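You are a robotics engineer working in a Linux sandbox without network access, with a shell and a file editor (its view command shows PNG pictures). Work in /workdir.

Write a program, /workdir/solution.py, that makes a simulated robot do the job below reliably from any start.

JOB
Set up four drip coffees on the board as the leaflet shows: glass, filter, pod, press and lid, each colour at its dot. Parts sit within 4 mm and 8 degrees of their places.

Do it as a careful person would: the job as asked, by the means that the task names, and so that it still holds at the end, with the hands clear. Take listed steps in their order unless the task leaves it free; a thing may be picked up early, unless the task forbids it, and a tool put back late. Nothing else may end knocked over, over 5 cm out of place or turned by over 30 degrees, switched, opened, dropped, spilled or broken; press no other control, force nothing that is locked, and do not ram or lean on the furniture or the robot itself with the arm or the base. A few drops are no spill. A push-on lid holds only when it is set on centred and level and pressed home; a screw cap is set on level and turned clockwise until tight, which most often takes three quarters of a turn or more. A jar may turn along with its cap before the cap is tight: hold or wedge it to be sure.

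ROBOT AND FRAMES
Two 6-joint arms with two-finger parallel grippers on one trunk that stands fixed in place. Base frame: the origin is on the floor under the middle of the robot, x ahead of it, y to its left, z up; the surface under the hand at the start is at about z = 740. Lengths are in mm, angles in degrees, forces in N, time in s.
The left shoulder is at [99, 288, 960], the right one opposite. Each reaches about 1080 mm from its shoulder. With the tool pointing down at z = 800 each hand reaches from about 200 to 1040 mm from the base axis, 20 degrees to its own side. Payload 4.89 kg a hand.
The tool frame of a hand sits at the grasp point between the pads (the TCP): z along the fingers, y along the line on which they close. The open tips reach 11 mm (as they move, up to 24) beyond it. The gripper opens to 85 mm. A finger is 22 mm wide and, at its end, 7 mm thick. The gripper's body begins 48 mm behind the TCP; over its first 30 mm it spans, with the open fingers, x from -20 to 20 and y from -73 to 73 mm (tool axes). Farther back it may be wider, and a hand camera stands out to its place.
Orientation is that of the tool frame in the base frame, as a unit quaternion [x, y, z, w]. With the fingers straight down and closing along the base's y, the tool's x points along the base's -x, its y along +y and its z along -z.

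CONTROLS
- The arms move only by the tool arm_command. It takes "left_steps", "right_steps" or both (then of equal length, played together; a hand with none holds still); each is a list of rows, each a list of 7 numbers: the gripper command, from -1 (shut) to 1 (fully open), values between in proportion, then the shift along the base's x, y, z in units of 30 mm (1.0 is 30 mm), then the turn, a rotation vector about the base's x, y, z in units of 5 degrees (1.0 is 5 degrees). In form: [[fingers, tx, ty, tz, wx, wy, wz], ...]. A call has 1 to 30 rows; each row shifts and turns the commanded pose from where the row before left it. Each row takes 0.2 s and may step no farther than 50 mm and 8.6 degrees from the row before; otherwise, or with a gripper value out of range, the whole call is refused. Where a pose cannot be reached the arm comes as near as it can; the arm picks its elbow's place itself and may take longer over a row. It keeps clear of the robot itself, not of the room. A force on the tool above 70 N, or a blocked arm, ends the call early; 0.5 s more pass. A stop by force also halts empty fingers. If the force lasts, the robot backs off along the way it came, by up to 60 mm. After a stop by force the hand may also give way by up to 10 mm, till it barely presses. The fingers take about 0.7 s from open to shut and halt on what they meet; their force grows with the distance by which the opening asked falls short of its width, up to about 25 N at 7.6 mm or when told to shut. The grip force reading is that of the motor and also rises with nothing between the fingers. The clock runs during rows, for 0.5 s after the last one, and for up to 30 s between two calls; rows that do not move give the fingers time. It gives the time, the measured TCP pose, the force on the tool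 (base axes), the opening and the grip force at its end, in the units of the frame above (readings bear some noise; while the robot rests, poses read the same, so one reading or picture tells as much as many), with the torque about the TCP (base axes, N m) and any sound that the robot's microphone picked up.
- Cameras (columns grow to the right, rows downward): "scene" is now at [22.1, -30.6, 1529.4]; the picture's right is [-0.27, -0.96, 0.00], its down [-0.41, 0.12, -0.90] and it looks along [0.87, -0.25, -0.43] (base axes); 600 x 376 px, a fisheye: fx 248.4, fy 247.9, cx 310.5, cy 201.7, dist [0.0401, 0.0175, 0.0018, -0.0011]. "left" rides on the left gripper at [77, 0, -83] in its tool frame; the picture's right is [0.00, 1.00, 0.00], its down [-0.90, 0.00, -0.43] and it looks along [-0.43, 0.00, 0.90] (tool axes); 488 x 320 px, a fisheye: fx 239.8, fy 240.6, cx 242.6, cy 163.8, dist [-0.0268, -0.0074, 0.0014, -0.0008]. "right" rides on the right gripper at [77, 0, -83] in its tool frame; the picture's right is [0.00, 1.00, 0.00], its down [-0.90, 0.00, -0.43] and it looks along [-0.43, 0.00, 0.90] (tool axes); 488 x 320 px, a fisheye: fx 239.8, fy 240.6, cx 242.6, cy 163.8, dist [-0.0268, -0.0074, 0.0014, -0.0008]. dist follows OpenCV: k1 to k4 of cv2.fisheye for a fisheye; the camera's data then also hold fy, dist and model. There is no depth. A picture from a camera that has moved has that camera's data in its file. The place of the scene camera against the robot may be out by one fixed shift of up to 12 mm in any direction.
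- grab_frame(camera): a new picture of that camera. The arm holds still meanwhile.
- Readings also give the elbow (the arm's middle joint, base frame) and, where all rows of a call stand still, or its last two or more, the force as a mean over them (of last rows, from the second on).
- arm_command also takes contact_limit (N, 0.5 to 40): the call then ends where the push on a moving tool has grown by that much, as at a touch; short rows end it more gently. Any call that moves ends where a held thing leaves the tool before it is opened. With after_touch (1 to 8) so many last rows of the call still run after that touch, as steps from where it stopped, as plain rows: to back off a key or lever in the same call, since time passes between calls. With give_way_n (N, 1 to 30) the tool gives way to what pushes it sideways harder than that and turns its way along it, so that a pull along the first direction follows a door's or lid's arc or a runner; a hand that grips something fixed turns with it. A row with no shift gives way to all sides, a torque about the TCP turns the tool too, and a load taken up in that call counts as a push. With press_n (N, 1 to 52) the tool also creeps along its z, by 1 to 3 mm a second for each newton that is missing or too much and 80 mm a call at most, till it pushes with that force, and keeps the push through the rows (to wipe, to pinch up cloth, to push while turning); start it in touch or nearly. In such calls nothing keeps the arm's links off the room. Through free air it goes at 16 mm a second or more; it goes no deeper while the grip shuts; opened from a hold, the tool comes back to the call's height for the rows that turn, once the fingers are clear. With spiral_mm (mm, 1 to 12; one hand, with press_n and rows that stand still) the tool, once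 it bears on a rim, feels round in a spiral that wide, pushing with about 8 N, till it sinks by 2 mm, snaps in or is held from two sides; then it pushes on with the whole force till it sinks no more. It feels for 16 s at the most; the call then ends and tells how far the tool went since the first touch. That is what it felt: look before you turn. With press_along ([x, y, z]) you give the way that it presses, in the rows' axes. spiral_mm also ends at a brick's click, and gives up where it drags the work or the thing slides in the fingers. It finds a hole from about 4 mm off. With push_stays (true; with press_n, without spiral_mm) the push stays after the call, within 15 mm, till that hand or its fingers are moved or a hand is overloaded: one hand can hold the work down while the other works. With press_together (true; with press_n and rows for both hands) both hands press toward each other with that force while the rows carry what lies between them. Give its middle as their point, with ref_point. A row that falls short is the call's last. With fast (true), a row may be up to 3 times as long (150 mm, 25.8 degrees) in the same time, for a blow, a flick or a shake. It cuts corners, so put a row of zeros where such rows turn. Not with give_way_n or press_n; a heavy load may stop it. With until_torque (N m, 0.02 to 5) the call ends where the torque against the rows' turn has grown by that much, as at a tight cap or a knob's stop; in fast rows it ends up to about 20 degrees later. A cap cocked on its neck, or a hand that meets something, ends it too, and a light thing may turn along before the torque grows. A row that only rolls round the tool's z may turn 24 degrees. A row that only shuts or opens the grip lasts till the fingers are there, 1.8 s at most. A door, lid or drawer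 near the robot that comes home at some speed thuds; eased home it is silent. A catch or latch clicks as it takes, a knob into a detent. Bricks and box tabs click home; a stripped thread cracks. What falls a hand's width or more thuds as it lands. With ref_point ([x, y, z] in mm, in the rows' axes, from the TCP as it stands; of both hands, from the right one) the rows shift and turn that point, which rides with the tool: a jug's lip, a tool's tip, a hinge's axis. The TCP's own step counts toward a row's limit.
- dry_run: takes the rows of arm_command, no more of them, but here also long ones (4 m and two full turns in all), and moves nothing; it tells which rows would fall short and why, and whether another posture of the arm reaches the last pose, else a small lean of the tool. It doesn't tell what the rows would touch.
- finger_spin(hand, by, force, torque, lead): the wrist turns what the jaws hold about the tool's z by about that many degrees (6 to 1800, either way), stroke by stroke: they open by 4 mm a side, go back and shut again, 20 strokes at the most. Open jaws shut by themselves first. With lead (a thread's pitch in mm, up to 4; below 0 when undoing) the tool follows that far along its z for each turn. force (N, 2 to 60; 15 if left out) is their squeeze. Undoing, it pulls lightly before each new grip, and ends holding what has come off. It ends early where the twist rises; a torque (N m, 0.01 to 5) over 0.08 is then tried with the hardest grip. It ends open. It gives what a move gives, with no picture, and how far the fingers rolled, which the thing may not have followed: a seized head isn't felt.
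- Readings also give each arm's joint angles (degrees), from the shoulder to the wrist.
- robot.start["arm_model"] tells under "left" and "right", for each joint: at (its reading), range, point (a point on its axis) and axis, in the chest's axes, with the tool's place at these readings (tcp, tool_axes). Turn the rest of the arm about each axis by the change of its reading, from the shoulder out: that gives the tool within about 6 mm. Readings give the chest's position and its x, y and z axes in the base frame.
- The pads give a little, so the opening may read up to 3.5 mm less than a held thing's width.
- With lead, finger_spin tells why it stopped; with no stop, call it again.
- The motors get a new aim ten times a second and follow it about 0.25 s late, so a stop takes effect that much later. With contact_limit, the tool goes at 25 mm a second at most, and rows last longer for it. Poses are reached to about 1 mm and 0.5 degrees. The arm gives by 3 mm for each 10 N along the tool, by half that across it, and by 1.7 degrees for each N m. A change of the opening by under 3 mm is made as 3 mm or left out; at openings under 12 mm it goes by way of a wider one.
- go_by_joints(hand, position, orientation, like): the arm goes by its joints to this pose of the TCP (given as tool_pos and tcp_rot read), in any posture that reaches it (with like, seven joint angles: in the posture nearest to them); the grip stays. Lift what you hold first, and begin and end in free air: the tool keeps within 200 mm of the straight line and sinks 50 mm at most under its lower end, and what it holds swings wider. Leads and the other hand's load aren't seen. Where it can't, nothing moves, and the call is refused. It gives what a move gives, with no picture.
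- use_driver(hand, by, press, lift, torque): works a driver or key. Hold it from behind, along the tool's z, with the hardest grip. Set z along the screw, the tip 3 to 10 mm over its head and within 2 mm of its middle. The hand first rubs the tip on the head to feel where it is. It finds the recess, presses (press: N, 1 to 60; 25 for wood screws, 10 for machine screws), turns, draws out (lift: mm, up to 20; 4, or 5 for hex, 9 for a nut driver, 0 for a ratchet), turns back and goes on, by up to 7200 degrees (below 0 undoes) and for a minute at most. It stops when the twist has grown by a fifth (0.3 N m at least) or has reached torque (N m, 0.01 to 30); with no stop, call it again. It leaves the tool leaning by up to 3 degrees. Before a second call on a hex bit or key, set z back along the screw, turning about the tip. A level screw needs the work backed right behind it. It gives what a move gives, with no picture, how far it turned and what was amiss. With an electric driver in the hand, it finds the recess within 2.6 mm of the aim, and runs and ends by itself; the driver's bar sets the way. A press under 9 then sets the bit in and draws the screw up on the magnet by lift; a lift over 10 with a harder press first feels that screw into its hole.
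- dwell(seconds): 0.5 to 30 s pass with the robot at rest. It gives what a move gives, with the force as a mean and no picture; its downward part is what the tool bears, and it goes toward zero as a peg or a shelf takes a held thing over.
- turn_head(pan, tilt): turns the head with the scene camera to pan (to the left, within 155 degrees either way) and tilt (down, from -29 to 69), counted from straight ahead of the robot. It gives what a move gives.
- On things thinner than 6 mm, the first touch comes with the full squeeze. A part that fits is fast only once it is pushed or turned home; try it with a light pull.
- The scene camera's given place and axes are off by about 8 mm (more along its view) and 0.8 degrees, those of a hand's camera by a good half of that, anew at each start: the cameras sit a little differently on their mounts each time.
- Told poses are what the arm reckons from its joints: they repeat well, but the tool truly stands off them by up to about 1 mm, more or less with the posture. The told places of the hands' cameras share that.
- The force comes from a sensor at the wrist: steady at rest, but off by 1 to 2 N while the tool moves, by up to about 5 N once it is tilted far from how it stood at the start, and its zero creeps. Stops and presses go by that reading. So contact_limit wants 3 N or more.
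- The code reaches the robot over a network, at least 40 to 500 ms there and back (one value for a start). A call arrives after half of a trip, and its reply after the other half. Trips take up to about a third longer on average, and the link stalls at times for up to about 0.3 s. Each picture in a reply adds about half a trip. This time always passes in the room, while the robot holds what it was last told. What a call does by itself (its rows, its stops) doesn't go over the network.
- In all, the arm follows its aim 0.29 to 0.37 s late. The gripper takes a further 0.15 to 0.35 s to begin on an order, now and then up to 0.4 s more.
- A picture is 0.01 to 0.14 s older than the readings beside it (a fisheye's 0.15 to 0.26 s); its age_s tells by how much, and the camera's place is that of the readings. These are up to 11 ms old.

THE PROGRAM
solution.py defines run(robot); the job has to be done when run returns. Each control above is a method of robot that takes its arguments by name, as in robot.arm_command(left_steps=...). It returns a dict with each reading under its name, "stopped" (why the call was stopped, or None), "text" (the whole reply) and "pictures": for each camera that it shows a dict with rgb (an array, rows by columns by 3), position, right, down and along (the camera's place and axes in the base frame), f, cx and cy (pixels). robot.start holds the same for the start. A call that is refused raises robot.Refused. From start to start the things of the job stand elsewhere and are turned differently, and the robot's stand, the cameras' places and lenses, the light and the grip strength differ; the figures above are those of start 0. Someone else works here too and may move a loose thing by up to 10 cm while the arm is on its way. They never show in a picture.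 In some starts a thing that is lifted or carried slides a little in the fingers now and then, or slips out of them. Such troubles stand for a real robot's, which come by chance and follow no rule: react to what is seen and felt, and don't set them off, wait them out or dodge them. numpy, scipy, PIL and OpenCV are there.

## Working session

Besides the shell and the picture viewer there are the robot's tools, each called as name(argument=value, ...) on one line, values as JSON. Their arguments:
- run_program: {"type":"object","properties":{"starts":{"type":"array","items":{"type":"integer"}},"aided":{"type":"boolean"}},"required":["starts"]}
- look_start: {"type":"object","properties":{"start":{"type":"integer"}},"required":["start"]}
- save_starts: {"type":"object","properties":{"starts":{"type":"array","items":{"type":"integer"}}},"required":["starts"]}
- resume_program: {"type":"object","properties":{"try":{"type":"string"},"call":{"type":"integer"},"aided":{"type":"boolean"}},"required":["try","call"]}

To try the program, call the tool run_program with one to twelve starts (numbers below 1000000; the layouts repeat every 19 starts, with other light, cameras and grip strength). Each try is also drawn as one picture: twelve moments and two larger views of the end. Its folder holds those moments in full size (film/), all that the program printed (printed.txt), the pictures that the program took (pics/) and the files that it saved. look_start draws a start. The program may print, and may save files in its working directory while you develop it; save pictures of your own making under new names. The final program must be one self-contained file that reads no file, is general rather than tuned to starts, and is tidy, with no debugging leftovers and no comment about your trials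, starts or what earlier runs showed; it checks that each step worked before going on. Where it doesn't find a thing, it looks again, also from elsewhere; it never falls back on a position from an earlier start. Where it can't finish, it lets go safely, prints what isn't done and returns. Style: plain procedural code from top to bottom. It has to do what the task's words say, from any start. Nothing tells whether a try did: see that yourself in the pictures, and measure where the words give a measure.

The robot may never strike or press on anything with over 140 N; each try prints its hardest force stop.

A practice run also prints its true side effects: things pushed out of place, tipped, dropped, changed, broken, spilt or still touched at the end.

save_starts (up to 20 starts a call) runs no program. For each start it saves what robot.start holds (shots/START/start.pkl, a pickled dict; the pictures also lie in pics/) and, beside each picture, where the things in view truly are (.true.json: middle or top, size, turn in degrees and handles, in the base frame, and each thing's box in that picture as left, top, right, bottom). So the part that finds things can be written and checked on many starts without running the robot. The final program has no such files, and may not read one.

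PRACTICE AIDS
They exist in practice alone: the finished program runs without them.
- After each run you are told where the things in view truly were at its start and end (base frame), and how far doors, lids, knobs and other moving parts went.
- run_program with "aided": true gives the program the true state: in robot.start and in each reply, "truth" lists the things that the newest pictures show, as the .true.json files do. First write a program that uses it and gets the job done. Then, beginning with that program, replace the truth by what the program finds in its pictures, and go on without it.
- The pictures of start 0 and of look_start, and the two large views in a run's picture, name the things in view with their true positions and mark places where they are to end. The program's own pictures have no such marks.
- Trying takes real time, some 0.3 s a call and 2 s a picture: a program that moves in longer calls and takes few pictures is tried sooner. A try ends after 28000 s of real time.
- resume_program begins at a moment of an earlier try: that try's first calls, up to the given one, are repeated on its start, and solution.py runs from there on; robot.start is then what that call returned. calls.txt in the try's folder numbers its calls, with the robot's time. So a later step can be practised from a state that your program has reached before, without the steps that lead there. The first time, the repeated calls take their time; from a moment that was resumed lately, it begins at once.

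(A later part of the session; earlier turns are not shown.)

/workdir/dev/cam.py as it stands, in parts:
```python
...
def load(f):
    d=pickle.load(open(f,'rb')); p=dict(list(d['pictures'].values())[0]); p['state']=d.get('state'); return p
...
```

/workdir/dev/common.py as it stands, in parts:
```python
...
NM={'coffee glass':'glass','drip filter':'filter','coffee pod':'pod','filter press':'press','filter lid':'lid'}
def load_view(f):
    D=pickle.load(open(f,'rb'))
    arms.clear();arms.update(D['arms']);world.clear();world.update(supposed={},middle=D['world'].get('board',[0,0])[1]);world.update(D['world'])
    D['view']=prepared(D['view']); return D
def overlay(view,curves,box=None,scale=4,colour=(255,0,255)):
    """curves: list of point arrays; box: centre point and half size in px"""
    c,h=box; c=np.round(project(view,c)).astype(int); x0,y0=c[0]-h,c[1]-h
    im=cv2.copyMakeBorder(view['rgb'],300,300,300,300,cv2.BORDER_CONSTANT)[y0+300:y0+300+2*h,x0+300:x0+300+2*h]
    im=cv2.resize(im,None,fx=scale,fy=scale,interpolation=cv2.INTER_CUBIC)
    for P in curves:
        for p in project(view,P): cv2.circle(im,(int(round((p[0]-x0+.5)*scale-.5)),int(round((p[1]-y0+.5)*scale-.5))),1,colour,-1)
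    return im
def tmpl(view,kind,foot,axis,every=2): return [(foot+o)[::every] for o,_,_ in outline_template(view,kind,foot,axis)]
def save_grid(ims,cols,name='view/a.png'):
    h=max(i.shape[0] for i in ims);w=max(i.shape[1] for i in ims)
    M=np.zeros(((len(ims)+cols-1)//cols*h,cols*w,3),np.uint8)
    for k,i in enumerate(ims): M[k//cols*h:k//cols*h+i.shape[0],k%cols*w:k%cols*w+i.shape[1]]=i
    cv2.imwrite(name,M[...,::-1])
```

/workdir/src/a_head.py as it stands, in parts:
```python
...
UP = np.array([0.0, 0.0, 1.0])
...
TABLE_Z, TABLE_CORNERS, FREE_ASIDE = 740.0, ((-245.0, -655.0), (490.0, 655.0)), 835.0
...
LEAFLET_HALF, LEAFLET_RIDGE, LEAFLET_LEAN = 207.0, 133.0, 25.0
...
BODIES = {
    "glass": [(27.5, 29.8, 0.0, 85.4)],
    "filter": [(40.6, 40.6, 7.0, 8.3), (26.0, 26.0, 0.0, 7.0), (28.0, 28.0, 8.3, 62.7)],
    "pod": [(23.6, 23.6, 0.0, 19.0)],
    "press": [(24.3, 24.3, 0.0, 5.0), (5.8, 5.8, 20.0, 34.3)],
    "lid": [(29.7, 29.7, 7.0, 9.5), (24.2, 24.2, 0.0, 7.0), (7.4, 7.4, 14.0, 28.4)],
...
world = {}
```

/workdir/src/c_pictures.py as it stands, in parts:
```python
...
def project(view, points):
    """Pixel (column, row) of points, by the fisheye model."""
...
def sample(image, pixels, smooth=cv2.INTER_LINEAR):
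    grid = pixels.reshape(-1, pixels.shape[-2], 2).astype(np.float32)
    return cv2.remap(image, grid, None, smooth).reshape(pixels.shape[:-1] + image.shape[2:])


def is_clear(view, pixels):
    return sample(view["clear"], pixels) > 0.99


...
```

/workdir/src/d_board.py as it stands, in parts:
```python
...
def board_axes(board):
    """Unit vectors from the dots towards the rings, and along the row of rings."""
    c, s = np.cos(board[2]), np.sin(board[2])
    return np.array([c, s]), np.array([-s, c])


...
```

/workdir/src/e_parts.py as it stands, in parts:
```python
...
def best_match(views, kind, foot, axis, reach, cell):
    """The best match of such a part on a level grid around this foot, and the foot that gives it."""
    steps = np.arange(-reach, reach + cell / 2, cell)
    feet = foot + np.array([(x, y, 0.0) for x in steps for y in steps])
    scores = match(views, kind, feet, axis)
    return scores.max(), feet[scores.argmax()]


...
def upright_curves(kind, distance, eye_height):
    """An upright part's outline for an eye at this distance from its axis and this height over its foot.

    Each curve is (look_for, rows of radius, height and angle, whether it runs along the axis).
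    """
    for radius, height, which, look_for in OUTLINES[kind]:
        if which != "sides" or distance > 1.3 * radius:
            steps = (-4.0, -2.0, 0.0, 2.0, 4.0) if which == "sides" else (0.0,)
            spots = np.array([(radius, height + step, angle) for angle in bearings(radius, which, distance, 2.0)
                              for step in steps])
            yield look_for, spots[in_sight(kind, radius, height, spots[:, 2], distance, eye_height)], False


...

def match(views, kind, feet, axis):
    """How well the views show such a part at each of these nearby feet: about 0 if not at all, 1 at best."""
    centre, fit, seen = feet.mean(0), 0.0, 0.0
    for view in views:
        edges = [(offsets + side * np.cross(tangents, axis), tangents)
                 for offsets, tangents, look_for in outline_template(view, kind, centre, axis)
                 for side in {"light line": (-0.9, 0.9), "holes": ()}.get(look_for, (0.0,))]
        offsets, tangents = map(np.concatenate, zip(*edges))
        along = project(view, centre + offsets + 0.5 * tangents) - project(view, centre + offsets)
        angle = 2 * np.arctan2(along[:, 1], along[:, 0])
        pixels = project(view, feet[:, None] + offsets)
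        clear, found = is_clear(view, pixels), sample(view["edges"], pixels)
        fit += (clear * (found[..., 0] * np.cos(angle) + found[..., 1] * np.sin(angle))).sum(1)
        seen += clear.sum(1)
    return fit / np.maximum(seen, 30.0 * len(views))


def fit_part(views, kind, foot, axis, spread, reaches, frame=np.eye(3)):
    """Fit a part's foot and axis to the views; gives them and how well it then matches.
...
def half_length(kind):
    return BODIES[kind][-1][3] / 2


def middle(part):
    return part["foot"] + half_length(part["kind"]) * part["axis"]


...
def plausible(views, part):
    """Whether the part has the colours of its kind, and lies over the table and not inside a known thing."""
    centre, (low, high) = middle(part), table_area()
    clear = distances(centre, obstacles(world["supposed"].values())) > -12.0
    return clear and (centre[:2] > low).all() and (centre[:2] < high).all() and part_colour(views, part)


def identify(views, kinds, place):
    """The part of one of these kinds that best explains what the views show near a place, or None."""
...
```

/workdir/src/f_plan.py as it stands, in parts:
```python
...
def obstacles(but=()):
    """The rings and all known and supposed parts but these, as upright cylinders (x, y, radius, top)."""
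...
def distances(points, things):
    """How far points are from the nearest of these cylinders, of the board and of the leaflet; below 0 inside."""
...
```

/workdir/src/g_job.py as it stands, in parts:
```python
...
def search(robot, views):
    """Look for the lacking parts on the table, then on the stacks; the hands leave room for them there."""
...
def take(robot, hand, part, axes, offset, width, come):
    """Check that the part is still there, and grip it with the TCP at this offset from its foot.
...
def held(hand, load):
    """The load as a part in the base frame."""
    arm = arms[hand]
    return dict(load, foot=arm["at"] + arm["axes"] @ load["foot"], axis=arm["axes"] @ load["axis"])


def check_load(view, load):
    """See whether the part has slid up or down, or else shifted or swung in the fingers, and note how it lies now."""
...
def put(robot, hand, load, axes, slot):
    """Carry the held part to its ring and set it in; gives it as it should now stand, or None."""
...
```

```bash
cd /workdir && cat > dev/t_sight.py <<'F'
exec(open('/workdir/dev/common.py').read())
import re
from multiprocessing import Pool
KIND=os.environ.get('KIND','glass')
def jobs():
    J=[]
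    for d in sorted(glob.glob('runs/0*')):
        if not os.path.exists(d+'/log.txt') or d<'runs/009': continue
        for m in re.finditer(r'look view(\d+) take[^\n]*\n\s*sight \(view\d+ \{kind:%s colour:\w+ foot:\[([^\]]*)\] axis:\[([^\]]*)\][^\n]*?([67])\.00\)'%KIND,open(d+'/log.txt').read()):
            if eval(m[3])[2]>0.99 and os.path.exists(d+'/v%04d.pkl'%int(m[1])): J.append((d,int(m[1]),np.array(eval(m[2])),float(m[4])))
        for m in re.finditer(r'look view(\d+) take[^\n]*\n\s*sight \(view\d+ \{kind:%s foot:\[([^\]]*)\] axis:\[([^\]]*)\][^\n]*?([67])\.00\)'%KIND,open(d+'/log.txt').read()):
            if eval(m[3])[2]>0.99 and os.path.exists(d+'/v%04d.pkl'%int(m[1])): J.append((d,int(m[1]),np.array(eval(m[2])),float(m[4])))
    return J
def job(x):
    d,n,foot,reach=x; D=load_view(d+'/v%04d.pkl'%n); v=D['view']
    if np.shape(world['leaflet'])!=(3,): world['leaflet']=world['board']+(250,0,0)
    s,f=best_match([v],KIND,foot,UP,reach,1.0); f2,_,s2=fit_part([v],KIND,f,UP,(3,3,0,0,0,0),(3,3,2))
    T=[np.array(t['centre'][:2]) for t in (D['truth'] or []) if NM[t['name']]==KIND]
    t=min(T,key=lambda c:np.linalg.norm(c-foot[:2]),default=np.array([0,0]))
    there=None if D['truth'] is None else bool(np.linalg.norm(t-foot[:2])<12)
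    return dict(id='%s:%d'%(d[5:],n),lean=int(round(np.degrees(np.arcsin(-v['axes'][2,0]))/6)*6),second=reach==6,s=s2,there=there,err=np.linalg.norm(f2[:2]-t),err0=np.linalg.norm(f[:2]-t))
if __name__=='__main__':
    R=Pool(2).map(job,jobs(),8)
    for sec in (False,True):
        for lean in sorted({r['lean'] for r in R}):
            G=[r for r in R if r['second']==sec and r['lean']==lean and r['there']]
            if G: print('2nd' if sec else '1st',lean,len(G),'score min %.2f med %.2f | err med %.1f max %.1f | grid err med %.1f max %.1f'%(min(r['s'] for r in G),np.median([r['s'] for r in G]),np.median([r['err'] for r in G]),max(r['err'] for r in G),np.median([r['err0'] for r in G]),max(r['err0'] for r in G)),max(G,key=lambda r:r['err'])['id'])
    print('absent',[(r['id'],round(float(r['s']),2)) for r in R if r['there'] is False])
    print('unaided low',[(r['id'],round(float(r['s']),2)) for r in R if r['there'] is None and r['s']<0.5])
F
OMP_NUM_THREADS=1 python3 dev/t_sight.py; cat > /tmp/v.py <<'F'
exec(open('/workdir/dev/common.py').read())
ims=[]
for d,n,f in (('171',41,(870,-136)),('191',41,(914,438)),('191',99,(930,212))):
    v=load_view('runs/022_start%s/v%04d.pkl'%(d,n))['view']
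    im=cv2.resize(v['rgb'],None,fx=1.6,fy=1.6,interpolation=cv2.INTER_CUBIC)
    for P in tmpl(v,'glass',np.append(f,740.),UP,3):
        for p in project(v,P): cv2.circle(im,tuple(np.round(p*1.6).astype(int).tolist()),1,(255,0,255),-1)
    ims.append(im[:,180:600])
save_grid(ims,3)
F
python3 /tmp/v.py
```

```text
1st -42 1 score min 0.75 med 0.75 | err med 0.3 max 0.3 | grid err med 1.4 max 1.4 012_start134:101
1st 0 102 score min 0.51 med 0.81 | err med 0.7 max 3.1 | grid err med 1.0 max 3.2 013_start141:100
1st 6 36 score min 0.62 med 0.79 | err med 0.8 max 1.8 | grid err med 1.0 max 3.0 014_start149:38
1st 12 25 score min 0.53 med 0.79 | err med 0.9 max 1.9 | grid err med 1.0 max 2.8 014_start155:38
1st 18 23 score min 0.58 med 0.71 | err med 0.8 max 1.6 | grid err med 1.3 max 3.2 012_start133:38
1st 24 6 score min 0.58 med 0.73 | err med 0.8 max 1.8 | grid err med 1.5 max 1.9 022_start180:81
1st 30 8 score min 0.47 med 0.50 | err med 0.5 max 1.2 | grid err med 0.5 max 1.8 022_start191:251
1st 36 16 score min 0.56 med 0.78 | err med 1.1 max 2.2 | grid err med 1.4 max 2.6 022_start187:216
1st 42 3 score min 0.78 med 0.81 | err med 0.8 max 1.2 | grid err med 1.0 max 1.3 012_start132:194
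2nd -42 1 score min 0.69 med 0.69 | err med 1.2 max 1.2 | grid err med 0.9 max 0.9 012_start134:104
2nd 0 103 score min 0.53 med 0.75 | err med 0.8 max 5.0 | grid err med 1.0 max 5.2 013_start141:103
2nd 6 36 score min 0.45 med 0.72 | err med 0.9 max 2.7 | grid err med 1.0 max 4.6 022_start175:84
2nd 12 24 score min 0.50 med 0.66 | err med 0.8 max 4.0 | grid err med 1.2 max 4.2 014_start149:295
2nd 18 23 score min 0.37 med 0.61 | err med 0.7 max 4.4 | grid err med 1.5 max 5.3 022_start181:143
2nd 24 6 score min 0.47 med 0.52 | err med 0.7 max 1.0 | grid err med 0.9 max 1.9 022_start175:161
2nd 30 9 score min 0.34 med 0.40 | err med 5.3 max 5.9 | grid err med 5.7 max 7.3 022_start171:283
2nd 36 26 score min 0.38 med 0.55 | err med 5.3 max 11.9 | grid err med 5.8 max 11.9 022_start181:104
2nd 42 3 score min 0.59 med 0.69 | err med 1.3 max 1.6 | grid err med 0.8 max 1.2 012_start132:197
absent [('011_start127:113', 0.11), ('012_start132:38', 0.01), ('012_start136:59', 0.2), ('013_start147:56', 0.1), ('014_start155:41', 0.17)]
unaided low [('016_start141:264', 0.41), ('018_start108:97', 0.05)]
```

View /workdir/view/a.png

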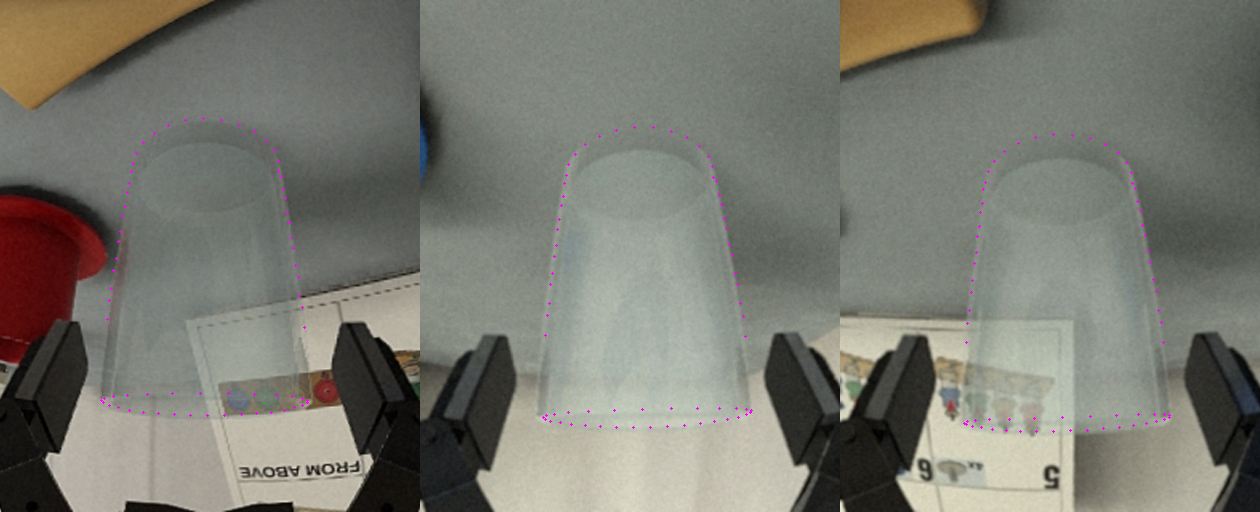

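```bash
cd /workdir && python3 - <<'F'
p='src/e_parts.py'; s=open(p).read()
old='''        if which != "sides" or distance > 1.3 * radius:
'''
new='''        if distance > 1.3 * radius if which == "sides" else eye_height - height > float(os.environ.get("EDGE", -9)) * distance or look_for != "light line":
'''
assert s.count(old)==1; s=s.replace(old,new)
old='''        clear, found = is_clear(view, pixels), sample(view["edges"], pixels)
'''
new='''        clear, found = is_clear(view, pixels), sample(view["edges"], pixels)
        if kind == "glass":
            clear = clear * np.where(before_leaflet(view, centre + offsets), float(os.environ.get("LW", 1)), 1.0)
'''
assert s.count(old)==1; s=s.replace(old,new)
old='''def match(views'''
new='''def before_leaflet(view, points):
    """Which of the points this view shows with the leaflet behind them."""
    rays = points - view["origin"]
    ground = points[:, :2] + rays[:, :2] * (points[:, 2:] - TABLE_Z) / np.maximum(-rays[:, 2:], 60.0)
    behind, along = ((ground - world["leaflet"][:2]) @ way for way in board_axes(world["leaflet"]))
    return (behind > 0.0) & (abs(along) < LEAFLET_HALF)


def match(views'''
assert s.count(old)==1; s=s.replace(old,new)
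open(p,'w').write(s)
F
sed -i "s/if G: print/if G and (sec or lean in (0,30)) and abs(lean)<40: print/" dev/t_sight.py
for e in "EDGE=0.3 LW=1" "EDGE=0.5 LW=1" "EDGE=0.3 LW=0.25"; do echo $e; env $e OMP_NUM_THREADS=1 python3 dev/t_sight.py; done
```

```text
EDGE=0.3 LW=1
1st 0 102 score min 0.51 med 0.81 | err med 0.7 max 3.1 | grid err med 1.0 max 3.2 013_start141:100
1st 30 8 score min 0.47 med 0.50 | err med 0.5 max 1.2 | grid err med 0.5 max 1.8 022_start191:251
2nd 0 103 score min 0.53 med 0.75 | err med 0.8 max 5.0 | grid err med 1.0 max 5.2 013_start141:103
2nd 6 36 score min 0.45 med 0.72 | err med 0.9 max 2.7 | grid err med 1.0 max 4.6 022_start175:84
2nd 12 24 score min 0.50 med 0.66 | err med 0.8 max 4.0 | grid err med 1.2 max 4.2 014_start149:295
2nd 18 23 score min 0.37 med 0.65 | err med 0.7 max 4.4 | grid err med 1.5 max 5.3 022_start181:143
2nd 24 6 score min 0.47 med 0.52 | err med 0.7 max 1.0 | grid err med 0.9 max 1.9 022_start175:161
2nd 30 9 score min 0.44 med 0.55 | err med 1.1 max 7.8 | grid err med 1.1 max 8.2 022_start171:460
2nd 36 26 score min 0.55 med 0.71 | err med 0.9 max 11.0 | grid err med 1.1 max 11.6 022_start180:45
absent [('011_start127:113', 0.11), ('012_start132:38', 0.01), ('012_start136:59', 0.2), ('013_start147:56', 0.1), ('014_start155:41', 0.17)]
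unaided low [('016_start141:264', 0.41), ('018_start108:97', 0.05)]
EDGE=0.5 LW=1
1st 0 102 score min 0.51 med 0.81 | err med 0.7 max 3.1 | grid err med 1.0 max 3.2 013_start141:100
1st 30 8 score min 0.47 med 0.50 | err med 0.5 max 1.2 | grid err med 0.5 max 1.8 022_start191:251
2nd 0 103 score min 0.53 med 0.75 | err med 0.8 max 5.0 | grid err med 1.0 max 5.2 013_start141:103
2nd 6 36 score min 0.45 med 0.72 | err med 0.9 max 2.7 | grid err med 1.0 max 4.6 022_start175:84
2nd 12 24 score min 0.50 med 0.66 | err med 0.8 max 4.0 | grid err med 1.2 max 4.2 014_start149:295
2nd 18 23 score min 0.68 med 0.86 | err med 0.7 max 6.4 | grid err med 1.0 max 7.3 014_start150:508
2nd 24 6 score min 0.85 med 0.92 | err med 0.7 max 1.0 | grid err med 0.8 max 1.3 022_start175:161
2nd 30 9 score min 0.44 med 0.55 | err med 1.1 max 7.8 | grid err med 1.1 max 8.2 022_start171:460
2nd 36 26 score min 0.55 med 0.71 | err med 0.9 max 11.0 | grid err med 1.1 max 11.6 022_start180:45
absent [('011_start127:113', 0.11), ('012_start132:38', 0.01), ('012_start136:59', 0.2), ('013_start147:56', 0.1), ('014_start155:41', 0.17)]
unaided low [('016_start141:264', 0.41), ('018_start108:97', 0.05)]
EDGE=0.3 LW=0.25
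1st 0 102 score min 0.51 med 0.81 | err med 0.7 max 3.1 | grid err med 1.0 max 3.2 013_start141:100
1st 30 8 score min 0.50 med 0.57 | err med 0.5 max 1.2 | grid err med 0.5 max 1.0 022_start191:251
2nd 0 103 score min 0.53 med 0.75 | err med 0.8 max 4.4 | grid err med 1.0 max 4.9 013_start141:78
2nd 6 36 score min 0.58 med 0.73 | err med 0.9 max 2.7 | grid err med 1.0 max 4.6 022_start175:84
2nd 12 24 score min 0.54 med 0.74 | err med 0.7 max 2.2 | grid err med 0.8 max 3.5 012_start134:78
2nd 18 23 score min 0.52 med 0.69 | err med 0.7 max 3.3 | grid err med 1.1 max 4.4 014_start150:508
2nd 24 6 score min 0.56 med 0.62 | err med 0.7 max 1.0 | grid err med 0.9 max 1.6 022_start175:161
2nd 30 9 score min 0.51 med 0.53 | err med 1.1 max 7.8 | grid err med 0.9 max 8.2 022_start171:460
2nd 36 26 score min 0.55 med 0.71 | err med 0.9 max 11.0 | grid err med 1.1 max 11.6 022_start180:45
absent [('011_start127:113', 0.11), ('012_start132:38', 0.01), ('012_start136:59', 0.2), ('013_start147:56', 0.1), ('014_start155:41', 0.15)]
unaided low [('016_start141:264', 0.41), ('018_start108:97', 0.05)]
```

```bash
cd /workdir && python3 - <<'F'
s=open('dev/t_sight.py').read()
s=s.replace("""    s,f=best_match([v],KIND,foot,UP,reach,1.0); f2,_,s2=fit_part([v],KIND,f,UP,(3,3,0,0,0,0),(3,3,2))
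""","")
s=s.replace("""    return dict(id=""","""    if there and np.linalg.norm(t-foot[:2])>3: foot=np.append(t+(1.3,-0.6),foot[2])
    s,f=best_match([v],KIND,foot,UP,reach,1.0); f2,_,s2=fit_part([v],KIND,f,UP,(3,3,0,0,0,0),(3,3,2))
    return dict(id=""")
open('dev/t_sight.py','w').write(s)
F
EDGE=0.3 LW=0.25 OMP_NUM_THREADS=1 python3 dev/t_sight.py | grep 2nd
cat > dev/t_load.py <<'F'
exec(open('/workdir/dev/common.py').read())
import re
from multiprocessing import Pool
def job(x):
    d,n=x; D=load_view(d+'/v%04d.pkl'%n); v=D['view']; load=dict(D['loc']['load'])
    if load['kind']!='glass' or not D['truth']: return
    if np.shape(world['leaflet'])!=(3,): world['leaflet']=world['board']+(250,0,0)
    a=held(v['hand'],load); check_load(v,load); b=held(v['hand'],load)
    T=[t for t in D['truth'] if NM[t['name']]=='glass' and np.linalg.norm(t['centre']-middle(a))<30]
    if not T: return
    c=np.array(T[0]['centre'])
    return dict(id='%s:%d'%(d[5:],n),lean=int(round(np.degrees(np.arcsin(-v['axes'][2,0]))/6)*6),e0=np.linalg.norm((middle(a)-c)[:2]),e=np.linalg.norm((middle(b)-c)[:2]),z=abs((middle(b)-c)[2]),t=abs(np.degrees(np.arccos(min(b['axis'][2],1)))-T[0]['tilt']))
J=[(d,int(n)) for d in sorted(glob.glob('runs/0*')) if os.path.exists(d+'/log.txt') and d>'runs/009' for n in re.findall(r'look view(\d+) put[^\n]*glass',open(d+'/log.txt').read()) if os.path.exists(d+'/v%04d.pkl'%int(n))]
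R=[r for r in Pool(2).map(job,J,8) if r]
for lean in sorted({r['lean'] for r in R}):
    G=[r for r in R if r['lean']==lean]
    print(lean,len(G),' | '.join('%s med %.1f max %.1f'%(k,np.median([r[k] for r in G]),max(r[k] for r in G)) for k in('e0','e','z','t')),max(G,key=lambda r:r['e']+r['z'])['id'])
F
for e in "LW=1" "EDGE=0.3 LW=0.25"; do echo $e; env $e OMP_NUM_THREADS=1 python3 dev/t_load.py; done
```

```text
2nd 0 103 score min 0.53 med 0.75 | err med 0.8 max 4.4 | grid err med 1.0 max 4.6 013_start141:78
2nd 6 36 score min 0.58 med 0.73 | err med 0.9 max 2.7 | grid err med 1.0 max 4.6 022_start175:84
2nd 12 24 score min 0.54 med 0.74 | err med 0.7 max 5.0 | grid err med 0.8 max 5.3 014_start149:297
2nd 18 23 score min 0.52 med 0.69 | err med 0.7 max 3.3 | grid err med 1.1 max 4.4 014_start150:508
2nd 24 6 score min 0.56 med 0.62 | err med 0.7 max 1.0 | grid err med 0.9 max 1.6 022_start175:161
2nd 30 9 score min 0.51 med 0.54 | err med 1.1 max 7.5 | grid err med 0.9 max 7.7 022_start171:460
2nd 36 26 score min 0.60 med 0.72 | err med 0.7 max 2.3 | grid err med 1.0 max 2.2 022_start187:97
LW=1
0 113 e0 med 0.8 max 5.0 | e med 0.8 max 2.8 | z med 0.4 max 4.5 | t med 0.2 max 1.8 009_start113:47
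6 38 e0 med 0.6 max 2.0 | e med 0.9 max 1.9 | z med 0.3 max 2.3 | t med 0.3 max 0.8 013_start147:45
12 27 e0 med 0.7 max 5.1 | e med 0.7 max 2.9 | z med 0.4 max 9.9 | t med 0.2 max 0.9 012_start134:63
18 20 e0 med 0.8 max 3.5 | e med 0.8 max 3.2 | z med 0.3 max 2.1 | t med 0.2 max 0.8 013_start143:62
24 3 e0 med 0.6 max 1.1 | e med 0.5 max 1.2 | z med 0.6 max 0.6 | t med 0.2 max 0.2 022_start191:197
30 2 e0 med 0.8 max 1.0 | e med 0.9 max 1.0 | z med 0.2 max 0.2 | t med 0.4 max 0.5 022_start181:86
EDGE=0.3 LW=0.25
0 113 e0 med 0.8 max 5.0 | e med 0.8 max 2.8 | z med 0.3 max 4.6 | t med 0.2 max 1.8 009_start113:47
6 38 e0 med 0.6 max 2.0 | e med 0.9 max 1.9 | z med 0.3 max 2.3 | t med 0.3 max 0.8 013_start147:45
12 27 e0 med 0.7 max 5.1 | e med 0.7 max 2.9 | z med 0.3 max 2.5 | t med 0.2 max 0.9 012_start134:90
18 20 e0 med 0.8 max 3.5 | e med 0.8 max 3.4 | z med 0.2 max 1.9 | t med 0.2 max 0.8 013_start143:62
24 3 e0 med 0.6 max 1.1 | e med 0.7 max 1.1 | z med 0.6 max 0.7 | t med 0.2 max 0.9 022_start191:197
30 2 e0 med 0.8 max 1.0 | e med 0.9 max 1.0 | z med 0.2 max 0.2 | t med 0.4 max 0.5 022_start181:86
```

```bash
cd /workdir && for k in filter lid pod press; do echo $k; KIND=$k EDGE=0.3 LW=0.25 OMP_NUM_THREADS=1 python3 dev/t_sight.py | grep -v "^1st" | sed 's/| grid err[^0]*[0-9.]* max [0-9.]*//' | cut -c1-260; done
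```

```text
filter
2nd 0 89 score min 0.72 med 0.95 | err med 0.7 max 2.8  013_start141:175
2nd 6 12 score min 0.94 med 0.96 | err med 0.6 max 1.7  014_start150:628
2nd 12 7 score min 0.92 med 0.96 | err med 1.4 max 1.9  014_start149:354
2nd 18 6 score min 0.95 med 0.96 | err med 1.8 max 2.1  013_start143:128
2nd 24 2 score min 0.96 med 0.96 | err med 0.8 max 1.2  012_start134:244
absent [('010_start125:109', 0.96), ('010_start125:112', 0.96), ('011_start123:628', 0.94), ('011_start123:631', 0.95), ('011_start124:230', 0.96), ('011_start124:233', 0.95), ('011_start124:269', 0.94), ('011_start124:272', 0.94), ('011_start125:148', 0.97), 
unaided low [('019_start141:217', 0.31)]
lid
2nd 0 57 score min 0.85 med 0.95 | err med 0.8 max 2.4  014_start151:991
2nd 6 14 score min 0.87 med 0.94 | err med 1.0 max 2.2  012_start135:693
2nd 12 9 score min 0.90 med 0.94 | err med 1.0 max 2.3  014_start154:782
2nd 18 10 score min 0.86 med 0.92 | err med 1.0 max 2.1  012_start133:1073
2nd 24 1 score min 0.92 med 0.92 | err med 0.5 max 0.5  012_start131:1009
absent [('011_start125:850', 0.96), ('011_start125:853', 0.91), ('011_start126:576', 0.96), ('011_start126:579', 0.95), ('011_start126:622', 0.96), ('011_start126:625', 0.95), ('011_start128:645', 0.95), ('011_start128:648', 0.94), ('012_start129:619', 0.93), 
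unaided low []
pod
2nd 0 98 score min 0.47 med 0.95 | err med 0.9 max 7.5  014_start151:721
2nd 6 9 score min 0.27 med 0.93 | err med 1.2 max 7.9  014_start151:657
2nd 12 1 score min 0.80 med 0.80 | err med 0.7 max 0.7  014_start150:764
absent [('011_start123:872', 0.96), ('011_start123:875', 0.96), ('011_start123:963', 0.96), ('011_start123:966', 0.93), ('011_start124:369', 0.98), ('011_start124:372', 0.97), ('011_start124:438', 0.95), ('011_start124:441', 0.94), ('011_start125:607', 0.97), 
unaided low []
press
2nd 0 98 score min 0.67 med 0.81 | err med 0.8 max 2.9  013_start141:296
absent [('011_start125:796', 0.6), ('011_start125:799', 0.78), ('011_start126:485', 0.72), ('011_start126:488', 0.87), ('011_start128:536', 0.78), ('011_start128:539', 0.88), ('012_start129:432', 0.83), ('012_start129:435', 0.85), ('012_start129:542', 0.65), (
unaided low []
```

```bash
cd /workdir && python3 - <<'F'
p='src/e_parts.py'; s=open(p).read()
a=s.index('        if distance > 1.3 * radius if which'); b=s.index('\n',a)+1
s=s[:a]+'''        overhead = which == "sides" and distance < 1.3 * radius
        edge_on = look_for == "light line" and eye_height - height < 0.3 * distance
        if not overhead and not edge_on:
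'''+s[b:]
a=s.index('        clear, found = is_clear(view, pixels), sample(view["edges"]'); b=s.index('    return fit / np.maximum(seen')
s=s[:a]+'''        weights, found = is_clear(view, pixels), sample(view["edges"], pixels)
        if kind == "glass":  # it hardly shows against the leaflet's print
            weights = weights * np.where(before_leaflet(view, centre + offsets), 0.25, 1.0)
        fit += (weights * (found[..., 0] * np.cos(angle) + found[..., 1] * np.sin(angle))).sum(1)
        seen += weights.sum(1)
'''+s[b:]
open(p,'w').write(s)
F
diff -r src_ctx6 src; cat dev/t_first.py; cat dev/t_insp.py | head -30
```

```text
diff -r src_ctx6/e_parts.py src/e_parts.py
248c248,250
<         if which != "sides" or distance > 1.3 * radius:
---
>         overhead = which == "sides" and distance < 1.3 * radius
>         edge_on = look_for == "light line" and eye_height - height < 0.3 * distance
>         if not overhead and not edge_on:
290a293,300
> def before_leaflet(view, points):
>     """Which of the points this view shows with the leaflet behind them."""
>     rays = points - view["origin"]
>     ground = points[:, :2] + rays[:, :2] * (points[:, 2:] - TABLE_Z) / np.maximum(-rays[:, 2:], 60.0)
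>     behind, along = ((ground - world["leaflet"][:2]) @ way for way in board_axes(world["leaflet"]))
>     return (behind > 0.0) & (abs(along) < LEAFLET_HALF)
> 
> 
302,304c312,316
<         clear, found = is_clear(view, pixels), sample(view["edges"], pixels)
<         fit += (clear * (found[..., 0] * np.cos(angle) + found[..., 1] * np.sin(angle))).sum(1)
<         seen += clear.sum(1)
---
>         weights, found = is_clear(view, pixels), sample(view["edges"], pixels)
>         if kind == "glass":  # it hardly shows against the leaflet's print
>             weights = weights * np.where(before_leaflet(view, centre + offsets), 0.25, 1.0)
>         fit += (weights * (found[..., 0] * np.cos(angle) + found[..., 1] * np.sin(angle))).sum(1)
>         seen += weights.sum(1)
406a419
>         handicap = 0.1 if (kind, tilt) == ("glass", 180.0) else 0.0  # an upright glass has nearly the same outline
412c425
<             yield dict(kind=kind, foot=foot, axis=axis, score=score)
---
>             yield dict(kind=kind, foot=foot, axis=axis, score=score - handicap)
exec(open('/workdir/dev/common.py').read())
from multiprocessing import Pool
def job(d):
    fs=sorted(glob.glob(d+'/v*.pkl'))[:30]
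    Ds=[pickle.load(open(f,'rb')) for f in fs]
    k=[i for i,D in enumerate(Ds) if D['caller']=='take']
    if not k or k[0]<16: return ''
    k=k[0]; D=load_view(fs[k]); old=world['loose']+[D['loc']['part']]
    V=[prepared(x['view']) for x in Ds[k-16:k]]
    world['loose']=[]; rest=[]
    for p in standing_parts(V[4:]+V[:4]):
        (world['loose'] if wanted(p) else rest).append(p)
    e=max(min([np.linalg.norm(p['foot']-q['foot']) for q in world['loose'] if (q['kind'],q['colour'])==(p['kind'],p['colour'])]+[999]) for p in old)
    return '%s n%d e%.1f low%.2f rest%s'%(d[-3:],len(world['loose']),e,min(p['score'] for p in world['loose']),['%s%.2f'%(p['kind'][:2],p['score']) for p in rest[:2]])
print('; '.join(Pool(2).map(job,sorted(glob.glob('runs/01[234]*')+glob.glob('runs/009*')))))
"""replay every recorded inspect(): what would stay on the stack now"""
exec(open('/workdir/dev/common.py').read())
import re
from multiprocessing import Pool
def job(x):
    d,l=x
    V=[load_view(d+'/v%04d.pkl'%int(i))['view'] for i in re.findall(r'view(\d+)',l)]
    k,c=re.search(r'kind:(\w+) colour:(\w+)',l).groups()
    f,a,s=re.search(r'-> \(\[([^\]]*)\] \[([^\]]*)\] ([\d.]+)',l).groups()
    p=dict(kind=k,foot=np.array(eval(f)),axis=np.array(eval(a))); p['axis']/=np.linalg.norm(p['axis'])
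    hsv=colour_at(V,part_circle(p['foot'],p['axis'],*COLOUR_RINGS[k]))
    return k,float(s),part_colour(V,p)==c,'%s/%s:%s z%d sat%.2f'%(d[6:8],d[-3:],re.search(r'view(\d+)',l)[1],p['foot'][2],hsv[1])
J=[(d,l) for d in sorted(glob.glob('runs/01[2-9]*')) if os.path.exists(d+'/log.txt') for l in open(d+'/log.txt') if re.search(r'fit_seat \(\(view\d+ view\d+\) \{kind:(pod|press)',l)]
R=Pool(2).map(job,J)
for k in ('pod','press'):
    for ok in (True,False): print(k,ok,'; '.join('%.2f %s'%(s,t) for kk,s,o,t in sorted(R) if kk==k and o==ok and s>LEAST_MATCH[k])[:1100])
```

```bash
cd /workdir && export OMP_NUM_THREADS=1 && timeout 570 python3 dev/t_first.py
```

```text
multiprocessing.pool.RemoteTraceback: 
"""
Traceback (most recent call last):
  File "/workdir/dev/t_first.py", line 11, in job
    for p in standing_parts(V[4:]+V[:4]):
             ~~~~~~~~~~~~~~^^^^^^^^^^^^^
  File "/workdir/src/e_parts.py", line 231, in standing_parts
    score, foot = best_match(nearest_views(views, place), kind, np.append(place, TABLE_Z), UP, 3.0, 1.0)
                  ~~~~~~~~~~^^^^^^^^^^^^^^^^^^^^^^^^^^^^^^^^^^^^^^^^^^^^^^^^^^^^^^^^^^^^^^^^^^^^^^^^^^^^
  File "/workdir/src/e_parts.py", line 216, in best_match
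    scores = match(views, kind, feet, axis)
  File "/workdir/src/e_parts.py", line 314, in match
    weights = weights * np.where(before_leaflet(view, centre + offsets), 0.25, 1.0)
                                 ~~~~~~~~~~~~~~^^^^^^^^^^^^^^^^^^^^^^^^
  File "/workdir/src/e_parts.py", line 297, in before_leaflet
    behind, along = ((ground - world["leaflet"][:2]) @ way for way in board_axes(world["leaflet"]))
    ^^^^^^^^^^^^^
  File "/workdir/src/e_parts.py", line 297, in <genexpr>
    behind, along = ((ground - world["leaflet"][:2]) @ way for way in board_axes(world["leaflet"]))
                      ~~~~~~~^~~~~~~~~~~~~~~~~~~~~~
ValueError: operands could not be broadcast together with shapes (282,2) (2,2) 
"""

The above exception was the direct cause of the following exception:

Traceback (most recent call last):
  File "/workdir/dev/t_first.py", line 15, in <module>
    print('; '.join(Pool(2).map(job,sorted(glob.glob('runs/01[234]*')+glob.glob('runs/009*')))))
                    ~~~~~~~~~~~^^^^^^^^^^^^^^^^^^^^^^^^^^^^^^^^^^^^^^^^^^^^^^^^^^^^^^^^^^^^^^^
ValueError: operands could not be broadcast together with shapes (282,2) (2,2) 
```

```bash
cd /workdir && export OMP_NUM_THREADS=1 && sed 's/\\(\\w+\\)'"'"',l)\]$/\\(glass\\)'"'"',l)]/' dev/t_idall.py > dev/t_idglass.py && grep -c 'glass' dev/t_idglass.py && timeout 570 python3 dev/t_idglass.py runs/01[1-4]_* runs/01[7-9]_* runs/022_* | cut -c1-200
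```

```text
1
150
DIFF 011_start123:152 glass old None new None truth []
DIFF 011_start123:204 glass old None new None truth []
DIFF 011_start123:254 glass old None new None truth []
DIFF 011_start123:328 glass old None new None truth []
DIFF 011_start123:379 glass old None new None truth []
DIFF 011_start123:413 glass old None new [1021. -227.  769.] t88 h-86 s0.47 truth []
DIFF 011_start123:463 glass old None new None truth []
DIFF 011_start123:499 glass old None new [1028. -226.  769.] t88 h90 s0.45 truth []
DIFF 011_start123:555 glass old None new None truth []
DIFF 014_start150:129 glass old None new None truth []
DIFF 017_start159:101 glass old [487. 311. 783.] t180 h0 s0.00 new None truth []
DIFF 017_start159:134 glass old [480. 305. 783.] t180 h0 s0.00 new None truth []
DIFF 017_start159:194 glass old None new None truth []
DIFF 017_start159:302 glass old None new None truth []
DIFF 017_start159:310 glass old [486. 311. 783.] t180 h0 s0.00 new None truth []
DIFF 017_start159:342 glass old None new None truth []
DIFF 017_start159:351 glass old None new None truth []
DIFF 022_start181:300 glass old None new None truth []
DIFF 022_start181:308 glass old None new None truth []
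glass [0.34, 0.35, 0.44, 0.44, 0.44, 0.45, 0.45, 0.46]
filter []
pod []
press []
lid []
```

```bash
cd /workdir && cat > /tmp/v.py <<'F'
exec(open('/workdir/dev/common.py').read())
import re
d='runs/011_start123'; ims=[]
for l in open(d+'/log.txt'):
    m=re.search(r'identify \(\(view(\d+) view(\d+)\) \(glass',l)
    if m and int(m[2]) in (414,500):
        V=[]
        for i in m.groups(): D=load_view(d+'/v%04d.pkl'%int(i)); V.append(D['view'])
        world['loose'].pop(); p=identify(V,['glass'],D['loc']['point'][:2])
        print(world['leaflet'],D['loc']['point'],[(t['centre'],t['tilt']) for t in D['truth'] if 'glass' in t['name']])
        for v in V: ims.append(cv2.resize(overlay(v,tmpl(v,'glass',p['foot'],p['axis'],1),(middle(p),90),2),(330,330)))
save_grid(ims,4)
F
python3 /tmp/v.py; sed -i "s/+glob.glob('runs\/009\*')/+glob.glob('runs\/015*')+glob.glob('runs\/022*')/" dev/t_first.py;  OMP_NUM_THREADS=1 timeout 540 python3 dev/t_first.py
```

```text
[ 1.00623337e+03 -9.06290749e+01  1.74532925e-02] [1008.92783842 -222.3618755   768.68153214] [([754.0, -1.0, 801.0], 0), ([753.0, -99.0, 801.0], 0), ([753.0, 97.0, 801.0], 0), ([927.0, -81.0, 768.0], 89)]
[ 1.00623337e+03 -9.06290749e+01  1.74532925e-02] [1008.57819255 -222.66285389  768.68153214] [([754.0, -1.0, 801.0], 0), ([753.0, -99.0, 801.0], 0), ([753.0, 97.0, 801.0], 0), ([906.0, 12.0, 768.0], 89)]
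129 n20 e0.8 low0.52 rest[]; 130 n20 e1.0 low0.55 rest[]; 131 n20 e1.0 low0.54 rest[]; 132 n20 e0.9 low0.58 rest[]; 133 n20 e0.8 low0.58 rest[]; 134 n20 e1.2 low0.47 rest[]; 135 n20 e0.9 low0.62 rest[]; 136 n20 e0.9 low0.61 rest[]; 137 n20 e0.8 low0.60 rest[]; 138 n20 e0.8 low0.68 rest[]; 139 n20 e1.0 low0.64 rest[]; 140 n20 e1.3 low0.63 rest[]; 141 n20 e1.1 low0.59 rest[]; 142 n20 e0.8 low0.60 rest[]; 143 n20 e1.3 low0.42 rest[]; 144 n20 e1.0 low0.51 rest[]; 145 n20 e1.2 low0.69 rest[]; 146 n20 e0.9 low0.61 rest[]; 147 n20 e0.9 low0.55 rest[]; 148 n20 e0.9 low0.48 rest[]; 149 n20 e1.1 low0.56 rest[]; ; 151 n20 e1.2 low0.58 rest[]; 152 n20 e1.4 low0.63 rest[]; 153 n20 e1.4 low0.57 rest[]; 154 n20 e0.9 low0.62 rest[]; 155 n20 e1.0 low0.52 rest[]; 156 n20 e0.8 low0.44 rest[]; ; ; ; ; ; ; ; ; ; ; ; ; 171 n20 e0.0 low0.49 rest[]; 175 n20 e1.4 low0.64 rest[]; 180 n20 e0.0 low0.59 rest[]; 181 n20 e0.0 low0.49 rest[]; 187 n20 e0.0 low0.59 rest[]; 191 n20 e0.0 low0.60 rest[]
```

View /workdir/view/a.png

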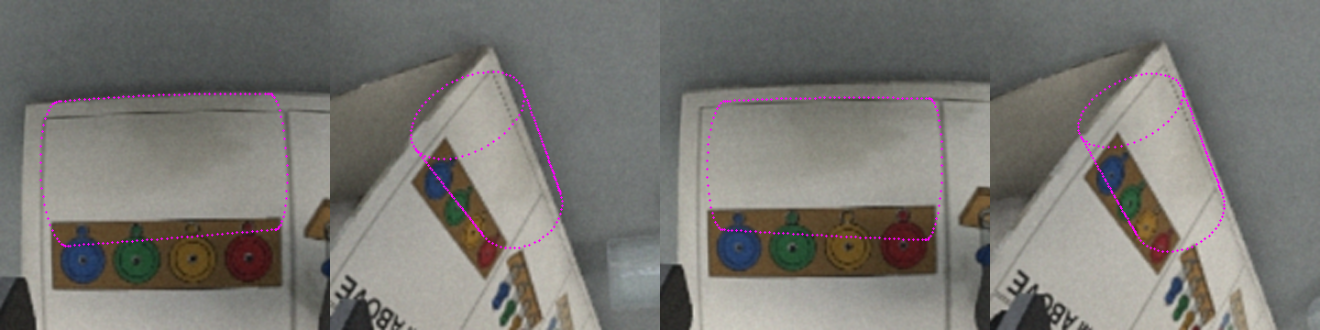

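```bash
cd /workdir && python3 - <<'F'
p='src/e_parts.py'; s=open(p).read()
old='''    clear = distances(centre, obstacles(world["supposed"].values())) > -12.0
'''
new='''    half_thickness = min(BODIES[part["kind"]][-1][0], half_length(part["kind"]))
    clear = distances(centre, obstacles(world["supposed"].values())) > half_thickness - 20.0
'''
assert s.count(old)==1; open(p,'w').write(s.replace(old,new))
F
export OMP_NUM_THREADS=1; timeout 575 python3 dev/t_idall.py runs/01[1-4]_* runs/01[7-9]_* runs/022_* | grep -v "old None new None" | cut -c1-200
```

```text
442
DIFF 011_start125:211 filter old [611. 224. 774.] t103 h-88 s0.00 new [611. 221. 779.] t93 h-87 s0.60 truth []
DIFF 011_start125:260 filter old [612. 224. 774.] t103 h-88 s0.00 new [611. 221. 779.] t93 h-87 s0.60 truth []
DIFF 011_start125:297 filter old [612. 224. 774.] t103 h-89 s0.00 new [611. 221. 780.] t93 h-87 s0.61 truth []
DIFF 011_start125:386 filter old [617. 227. 774.] t103 h-89 s0.00 new [617. 222. 780.] t93 h-88 s0.61 truth []
DIFF 011_start125:467 filter old [633. 316. 771.] t0 h0 s0.00 new [625. 316. 776.] t11 h0 s0.84 truth []
DIFF 012_start129:294 pod old [514. 263. 764.] t90 h-179 s0.00 new [514. 262. 764.] t90 h0 s0.70 truth [([513.0, 263.0, 764.0], 90)]
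DIFF 012_start130:222 pod old [618. 333. 750.] t180 h0 s0.00 new [613. 328. 764.] t90 h48 s0.63 truth [([613.0, 328.0, 764.0], 90)]
DIFF 012_start130:250 pod old [613. 328. 764.] t90 h-139 s0.00 new [613. 328. 764.] t90 h48 s0.62 truth [([613.0, 328.0, 764.0], 90)]
DIFF 012_start130:374 pod old [540. 392. 764.] t90 h-162 s0.00 new [540. 391. 764.] t90 h16 s0.73 truth [([540.0, 392.0, 764.0], 90)]
DIFF 012_start131:396 pod old [600.  13. 764.] t90 h89 s0.00 new [600.  13. 764.] t90 h-90 s0.69 truth []
DIFF 012_start131:424 pod old [600.  13. 764.] t90 h89 s0.00 new [599.  13. 764.] t90 h-90 s0.66 truth []
DIFF 012_start131:534 pod old [601. 231. 764.] t90 h179 s0.00 new [601. 231. 764.] t90 h0 s0.71 truth []
DIFF 012_start131:584 pod old [602. 230. 764.] t90 h-178 s0.00 new [602. 230. 764.] t90 h1 s0.71 truth []
DIFF 012_start131:634 pod old [601. 230. 764.] t90 h-179 s0.00 new [601. 229. 764.] t90 h0 s0.75 truth []
DIFF 012_start131:684 pod old [601. 230. 764.] t90 h-178 s0.00 new [602. 230. 764.] t90 h1 s0.73 truth []
DIFF 012_start132:420 pod old [502.  70. 764.] t90 h105 s0.00 new [502.  70. 764.] t90 h-76 s0.74 truth []
DIFF 012_start132:540 pod old [485.  56. 764.] t90 h120 s0.00 new [485.  56. 764.] t90 h-59 s0.74 truth []
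DIFF 012_start132:568 pod old [485.  56. 764.] t90 h119 s0.00 new [485.  56. 764.] t90 h-60 s0.75 truth []
DIFF 012_start132:637 pod old [500. 387. 764.] t90 h-166 s0.00 new [501. 386. 764.] t90 h13 s0.72 truth []
DIFF 012_start132:687 pod old [500. 387. 764.] t90 h-164 s0.00 new [501. 387. 764.] t90 h15 s0.73 truth []
DIFF 012_start132:787 pod old [514. 375. 764.] t90 h-165 s0.00 new [514. 375. 764.] t90 h14 s0.70 truth []
DIFF 012_start133:202 filter old None new [ 770. -315.  774.] t103 h-170 s0.74 truth [([770.0, -315.0, 775.0], 103)]
DIFF 012_start133:384 filter old None new [ 809. -335.  781.] t163 h21 s0.44 truth []
DIFF 012_start133:392 filter old None new [ 805. -339.  771.] t176 h-23 s0.72 truth []
DIFF 012_start133:882 lid old [ 606. -342.  756.] t138 h20 s0.00 new [ 593. -353.  754.] t0 h0 s0.97 truth [([593.0, -353.0, 754.0], 0)]
DIFF 012_start134:481 pod old [653. 144. 764.] t90 h-118 s0.00 new [653. 144. 764.] t90 h60 s0.70 truth []
DIFF 012_start134:509 pod old [653. 144. 764.] t90 h-119 s0.00 new [653. 145. 764.] t90 h60 s0.71 truth []
DIFF 012_start134:757 press old [ 882. -379.  765.] t7 h-32 s0.00 new [ 875. -376.  757.] t0 h0 s0.86 truth []
DIFF 012_start135:238 pod old [512. 217. 764.] t90 h-150 s0.00 new [513. 216. 764.] t90 h28 s0.74 truth []
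DIFF 012_start135:372 pod old [587. 463. 764.] t90 h-167 s0.00 new [587. 462. 764.] t90 h13 s0.72 truth []
DIFF 012_start136:386 pod old [575.  59. 764.] t90 h102 s0.00 new [575.  59. 764.] t90 h-75 s0.77 truth []
DIFF 012_start136:484 pod old [597. 162. 764.] t90 h-17 s0.00 new [597. 161. 764.] t90 h163 s0.73 truth [([597.0, 162.0, 764.0], 90)]
DIFF 012_start136:976 lid old [ 819. -173.  756.] t138 h-17 s0.00 new [ 819. -175.  756.] t138 h-31 s0.85 truth [([819.0, -175.0, 755.0], 140)]
DIFF 012_start136:1008 lid old [ 819. -173.  756.] t138 h-18 s0.00 new [ 818. -175.  756.] t138 h-34 s0.85 truth [([819.0, -175.0, 755.0], 140)]
DIFF 014_start150:679 pod old [662.  33. 750.] t0 h0 s0.00 new [668.  31. 758.] t28 h171 s0.70 truth [([669.0, 32.0, 759.0], 31)]
DIFF 014_start151:577 pod old [536.  92. 750.] t0 h0 s0.00 new [534.  89. 759.] t29 h6 s0.70 truth [([533.0, 89.0, 759.0], 30)]
DIFF 014_start151:613 pod old [537.  92. 750.] t0 h0 s0.00 new [534.  89. 759.] t30 h5 s0.70 truth [([533.0, 89.0, 759.0], 30)]
DIFF 014_start151:649 pod old [537.  91. 750.] t0 h0 s0.00 new [534.  89. 759.] t30 h6 s0.70 truth [([533.0, 89.0, 759.0], 30)]
DIFF 014_start151:685 pod old None new [536.  91. 764.] t90 h29 s0.40 truth [([533.0, 89.0, 759.0], 30)]
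DIFF 014_start151:713 pod old [535.  89. 756.] t0 h-6 s0.00 new [534.  89. 759.] t30 h4 s0.68 truth [([533.0, 89.0, 759.0], 30)]
DIFF 017_start141:236 filter old [659.  64. 790.] t0 h0 s0.00 new None truth []
DIFF 017_start141:381 pod old [ 656. -164.  768.] t180 h0 s0.00 new [ 650. -181.  782.] t90 h39 s0.44 truth []
DIFF 017_start141:472 pod old [648. 164. 772.] t177 h45 s0.00 new [609. 190. 750.] t180 h0 s0.43 truth []
DIFF 017_start141:520 pod old [649. 163. 772.] t177 h12 s0.00 new [608. 190. 750.] t180 h0 s0.43 truth []
DIFF 017_start141:568 pod old [648. 164. 772.] t177 h58 s0.00 new [609. 190. 750.] t180 h0 s0.43 truth []
DIFF 017_start141:616 pod old [649. 164. 771.] t176 h58 s0.00 new [609. 190. 750.] t180 h0 s0.41 truth []
DIFF 017_start141:664 pod old [646. 166. 768.] t180 h0 s0.00 new [606. 189. 750.] t180 h0 s0.41 truth []
DIFF 017_start141:712 pod old [648. 163. 772.] t180 h67 s0.00 new [609. 189. 750.] t179 h0 s0.43 truth []
DIFF 017_start141:760 pod old [648. 162. 770.] t180 h-3 s0.00 new [606. 183. 750.] t180 h0 s0.42 truth []
DIFF 017_start141:816 pod old [ 689. -186.  750.] t180 h0 s0.00 new [ 698. -182.  764.] t90 h-11 s0.43 truth []
DIFF 017_start141:868 pod old [647. 163. 770.] t180 h120 s0.00 new [634. 172. 782.] t90 h-27 s0.46 truth []
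DIFF 017_start159:101 glass old [487. 311. 783.] t180 h0 s0.00 new None truth []
DIFF 017_start159:134 glass old [480. 305. 783.] t180 h0 s0.00 new None truth []
DIFF 017_start159:310 glass old [486. 311. 783.] t180 h0 s0.00 new None truth []
DIFF 019_start141:619 pod old [ 694. -183.  763.] t95 h178 s0.00 new [ 693. -181.  764.] t90 h0 s0.34 truth []
DIFF 019_start141:732 pod old [633. 167. 782.] t90 h-48 s0.00 new [609. 190. 750.] t180 h0 s0.41 truth []
DIFF 019_start141:793 pod old [632. 166. 782.] t90 h-48 s0.00 new [606. 190. 750.] t180 h0 s0.39 truth []
glass [0.34, 0.35, 0.44, 0.44, 0.44, 0.45, 0.45, 0.46]
filter [0.36, 0.7, 0.72, 0.73, 0.74, 0.74, 0.74, 0.74]
pod [0.35, 0.36, 0.38, 0.42, 0.42, 0.43, 0.43, 0.45]
press [0.46, 0.46, 0.49, 0.52, 0.52, 0.55, 0.56, 0.57]
lid [0.56, 0.59, 0.62, 0.63, 0.68, 0.81, 0.81, 0.82]
```

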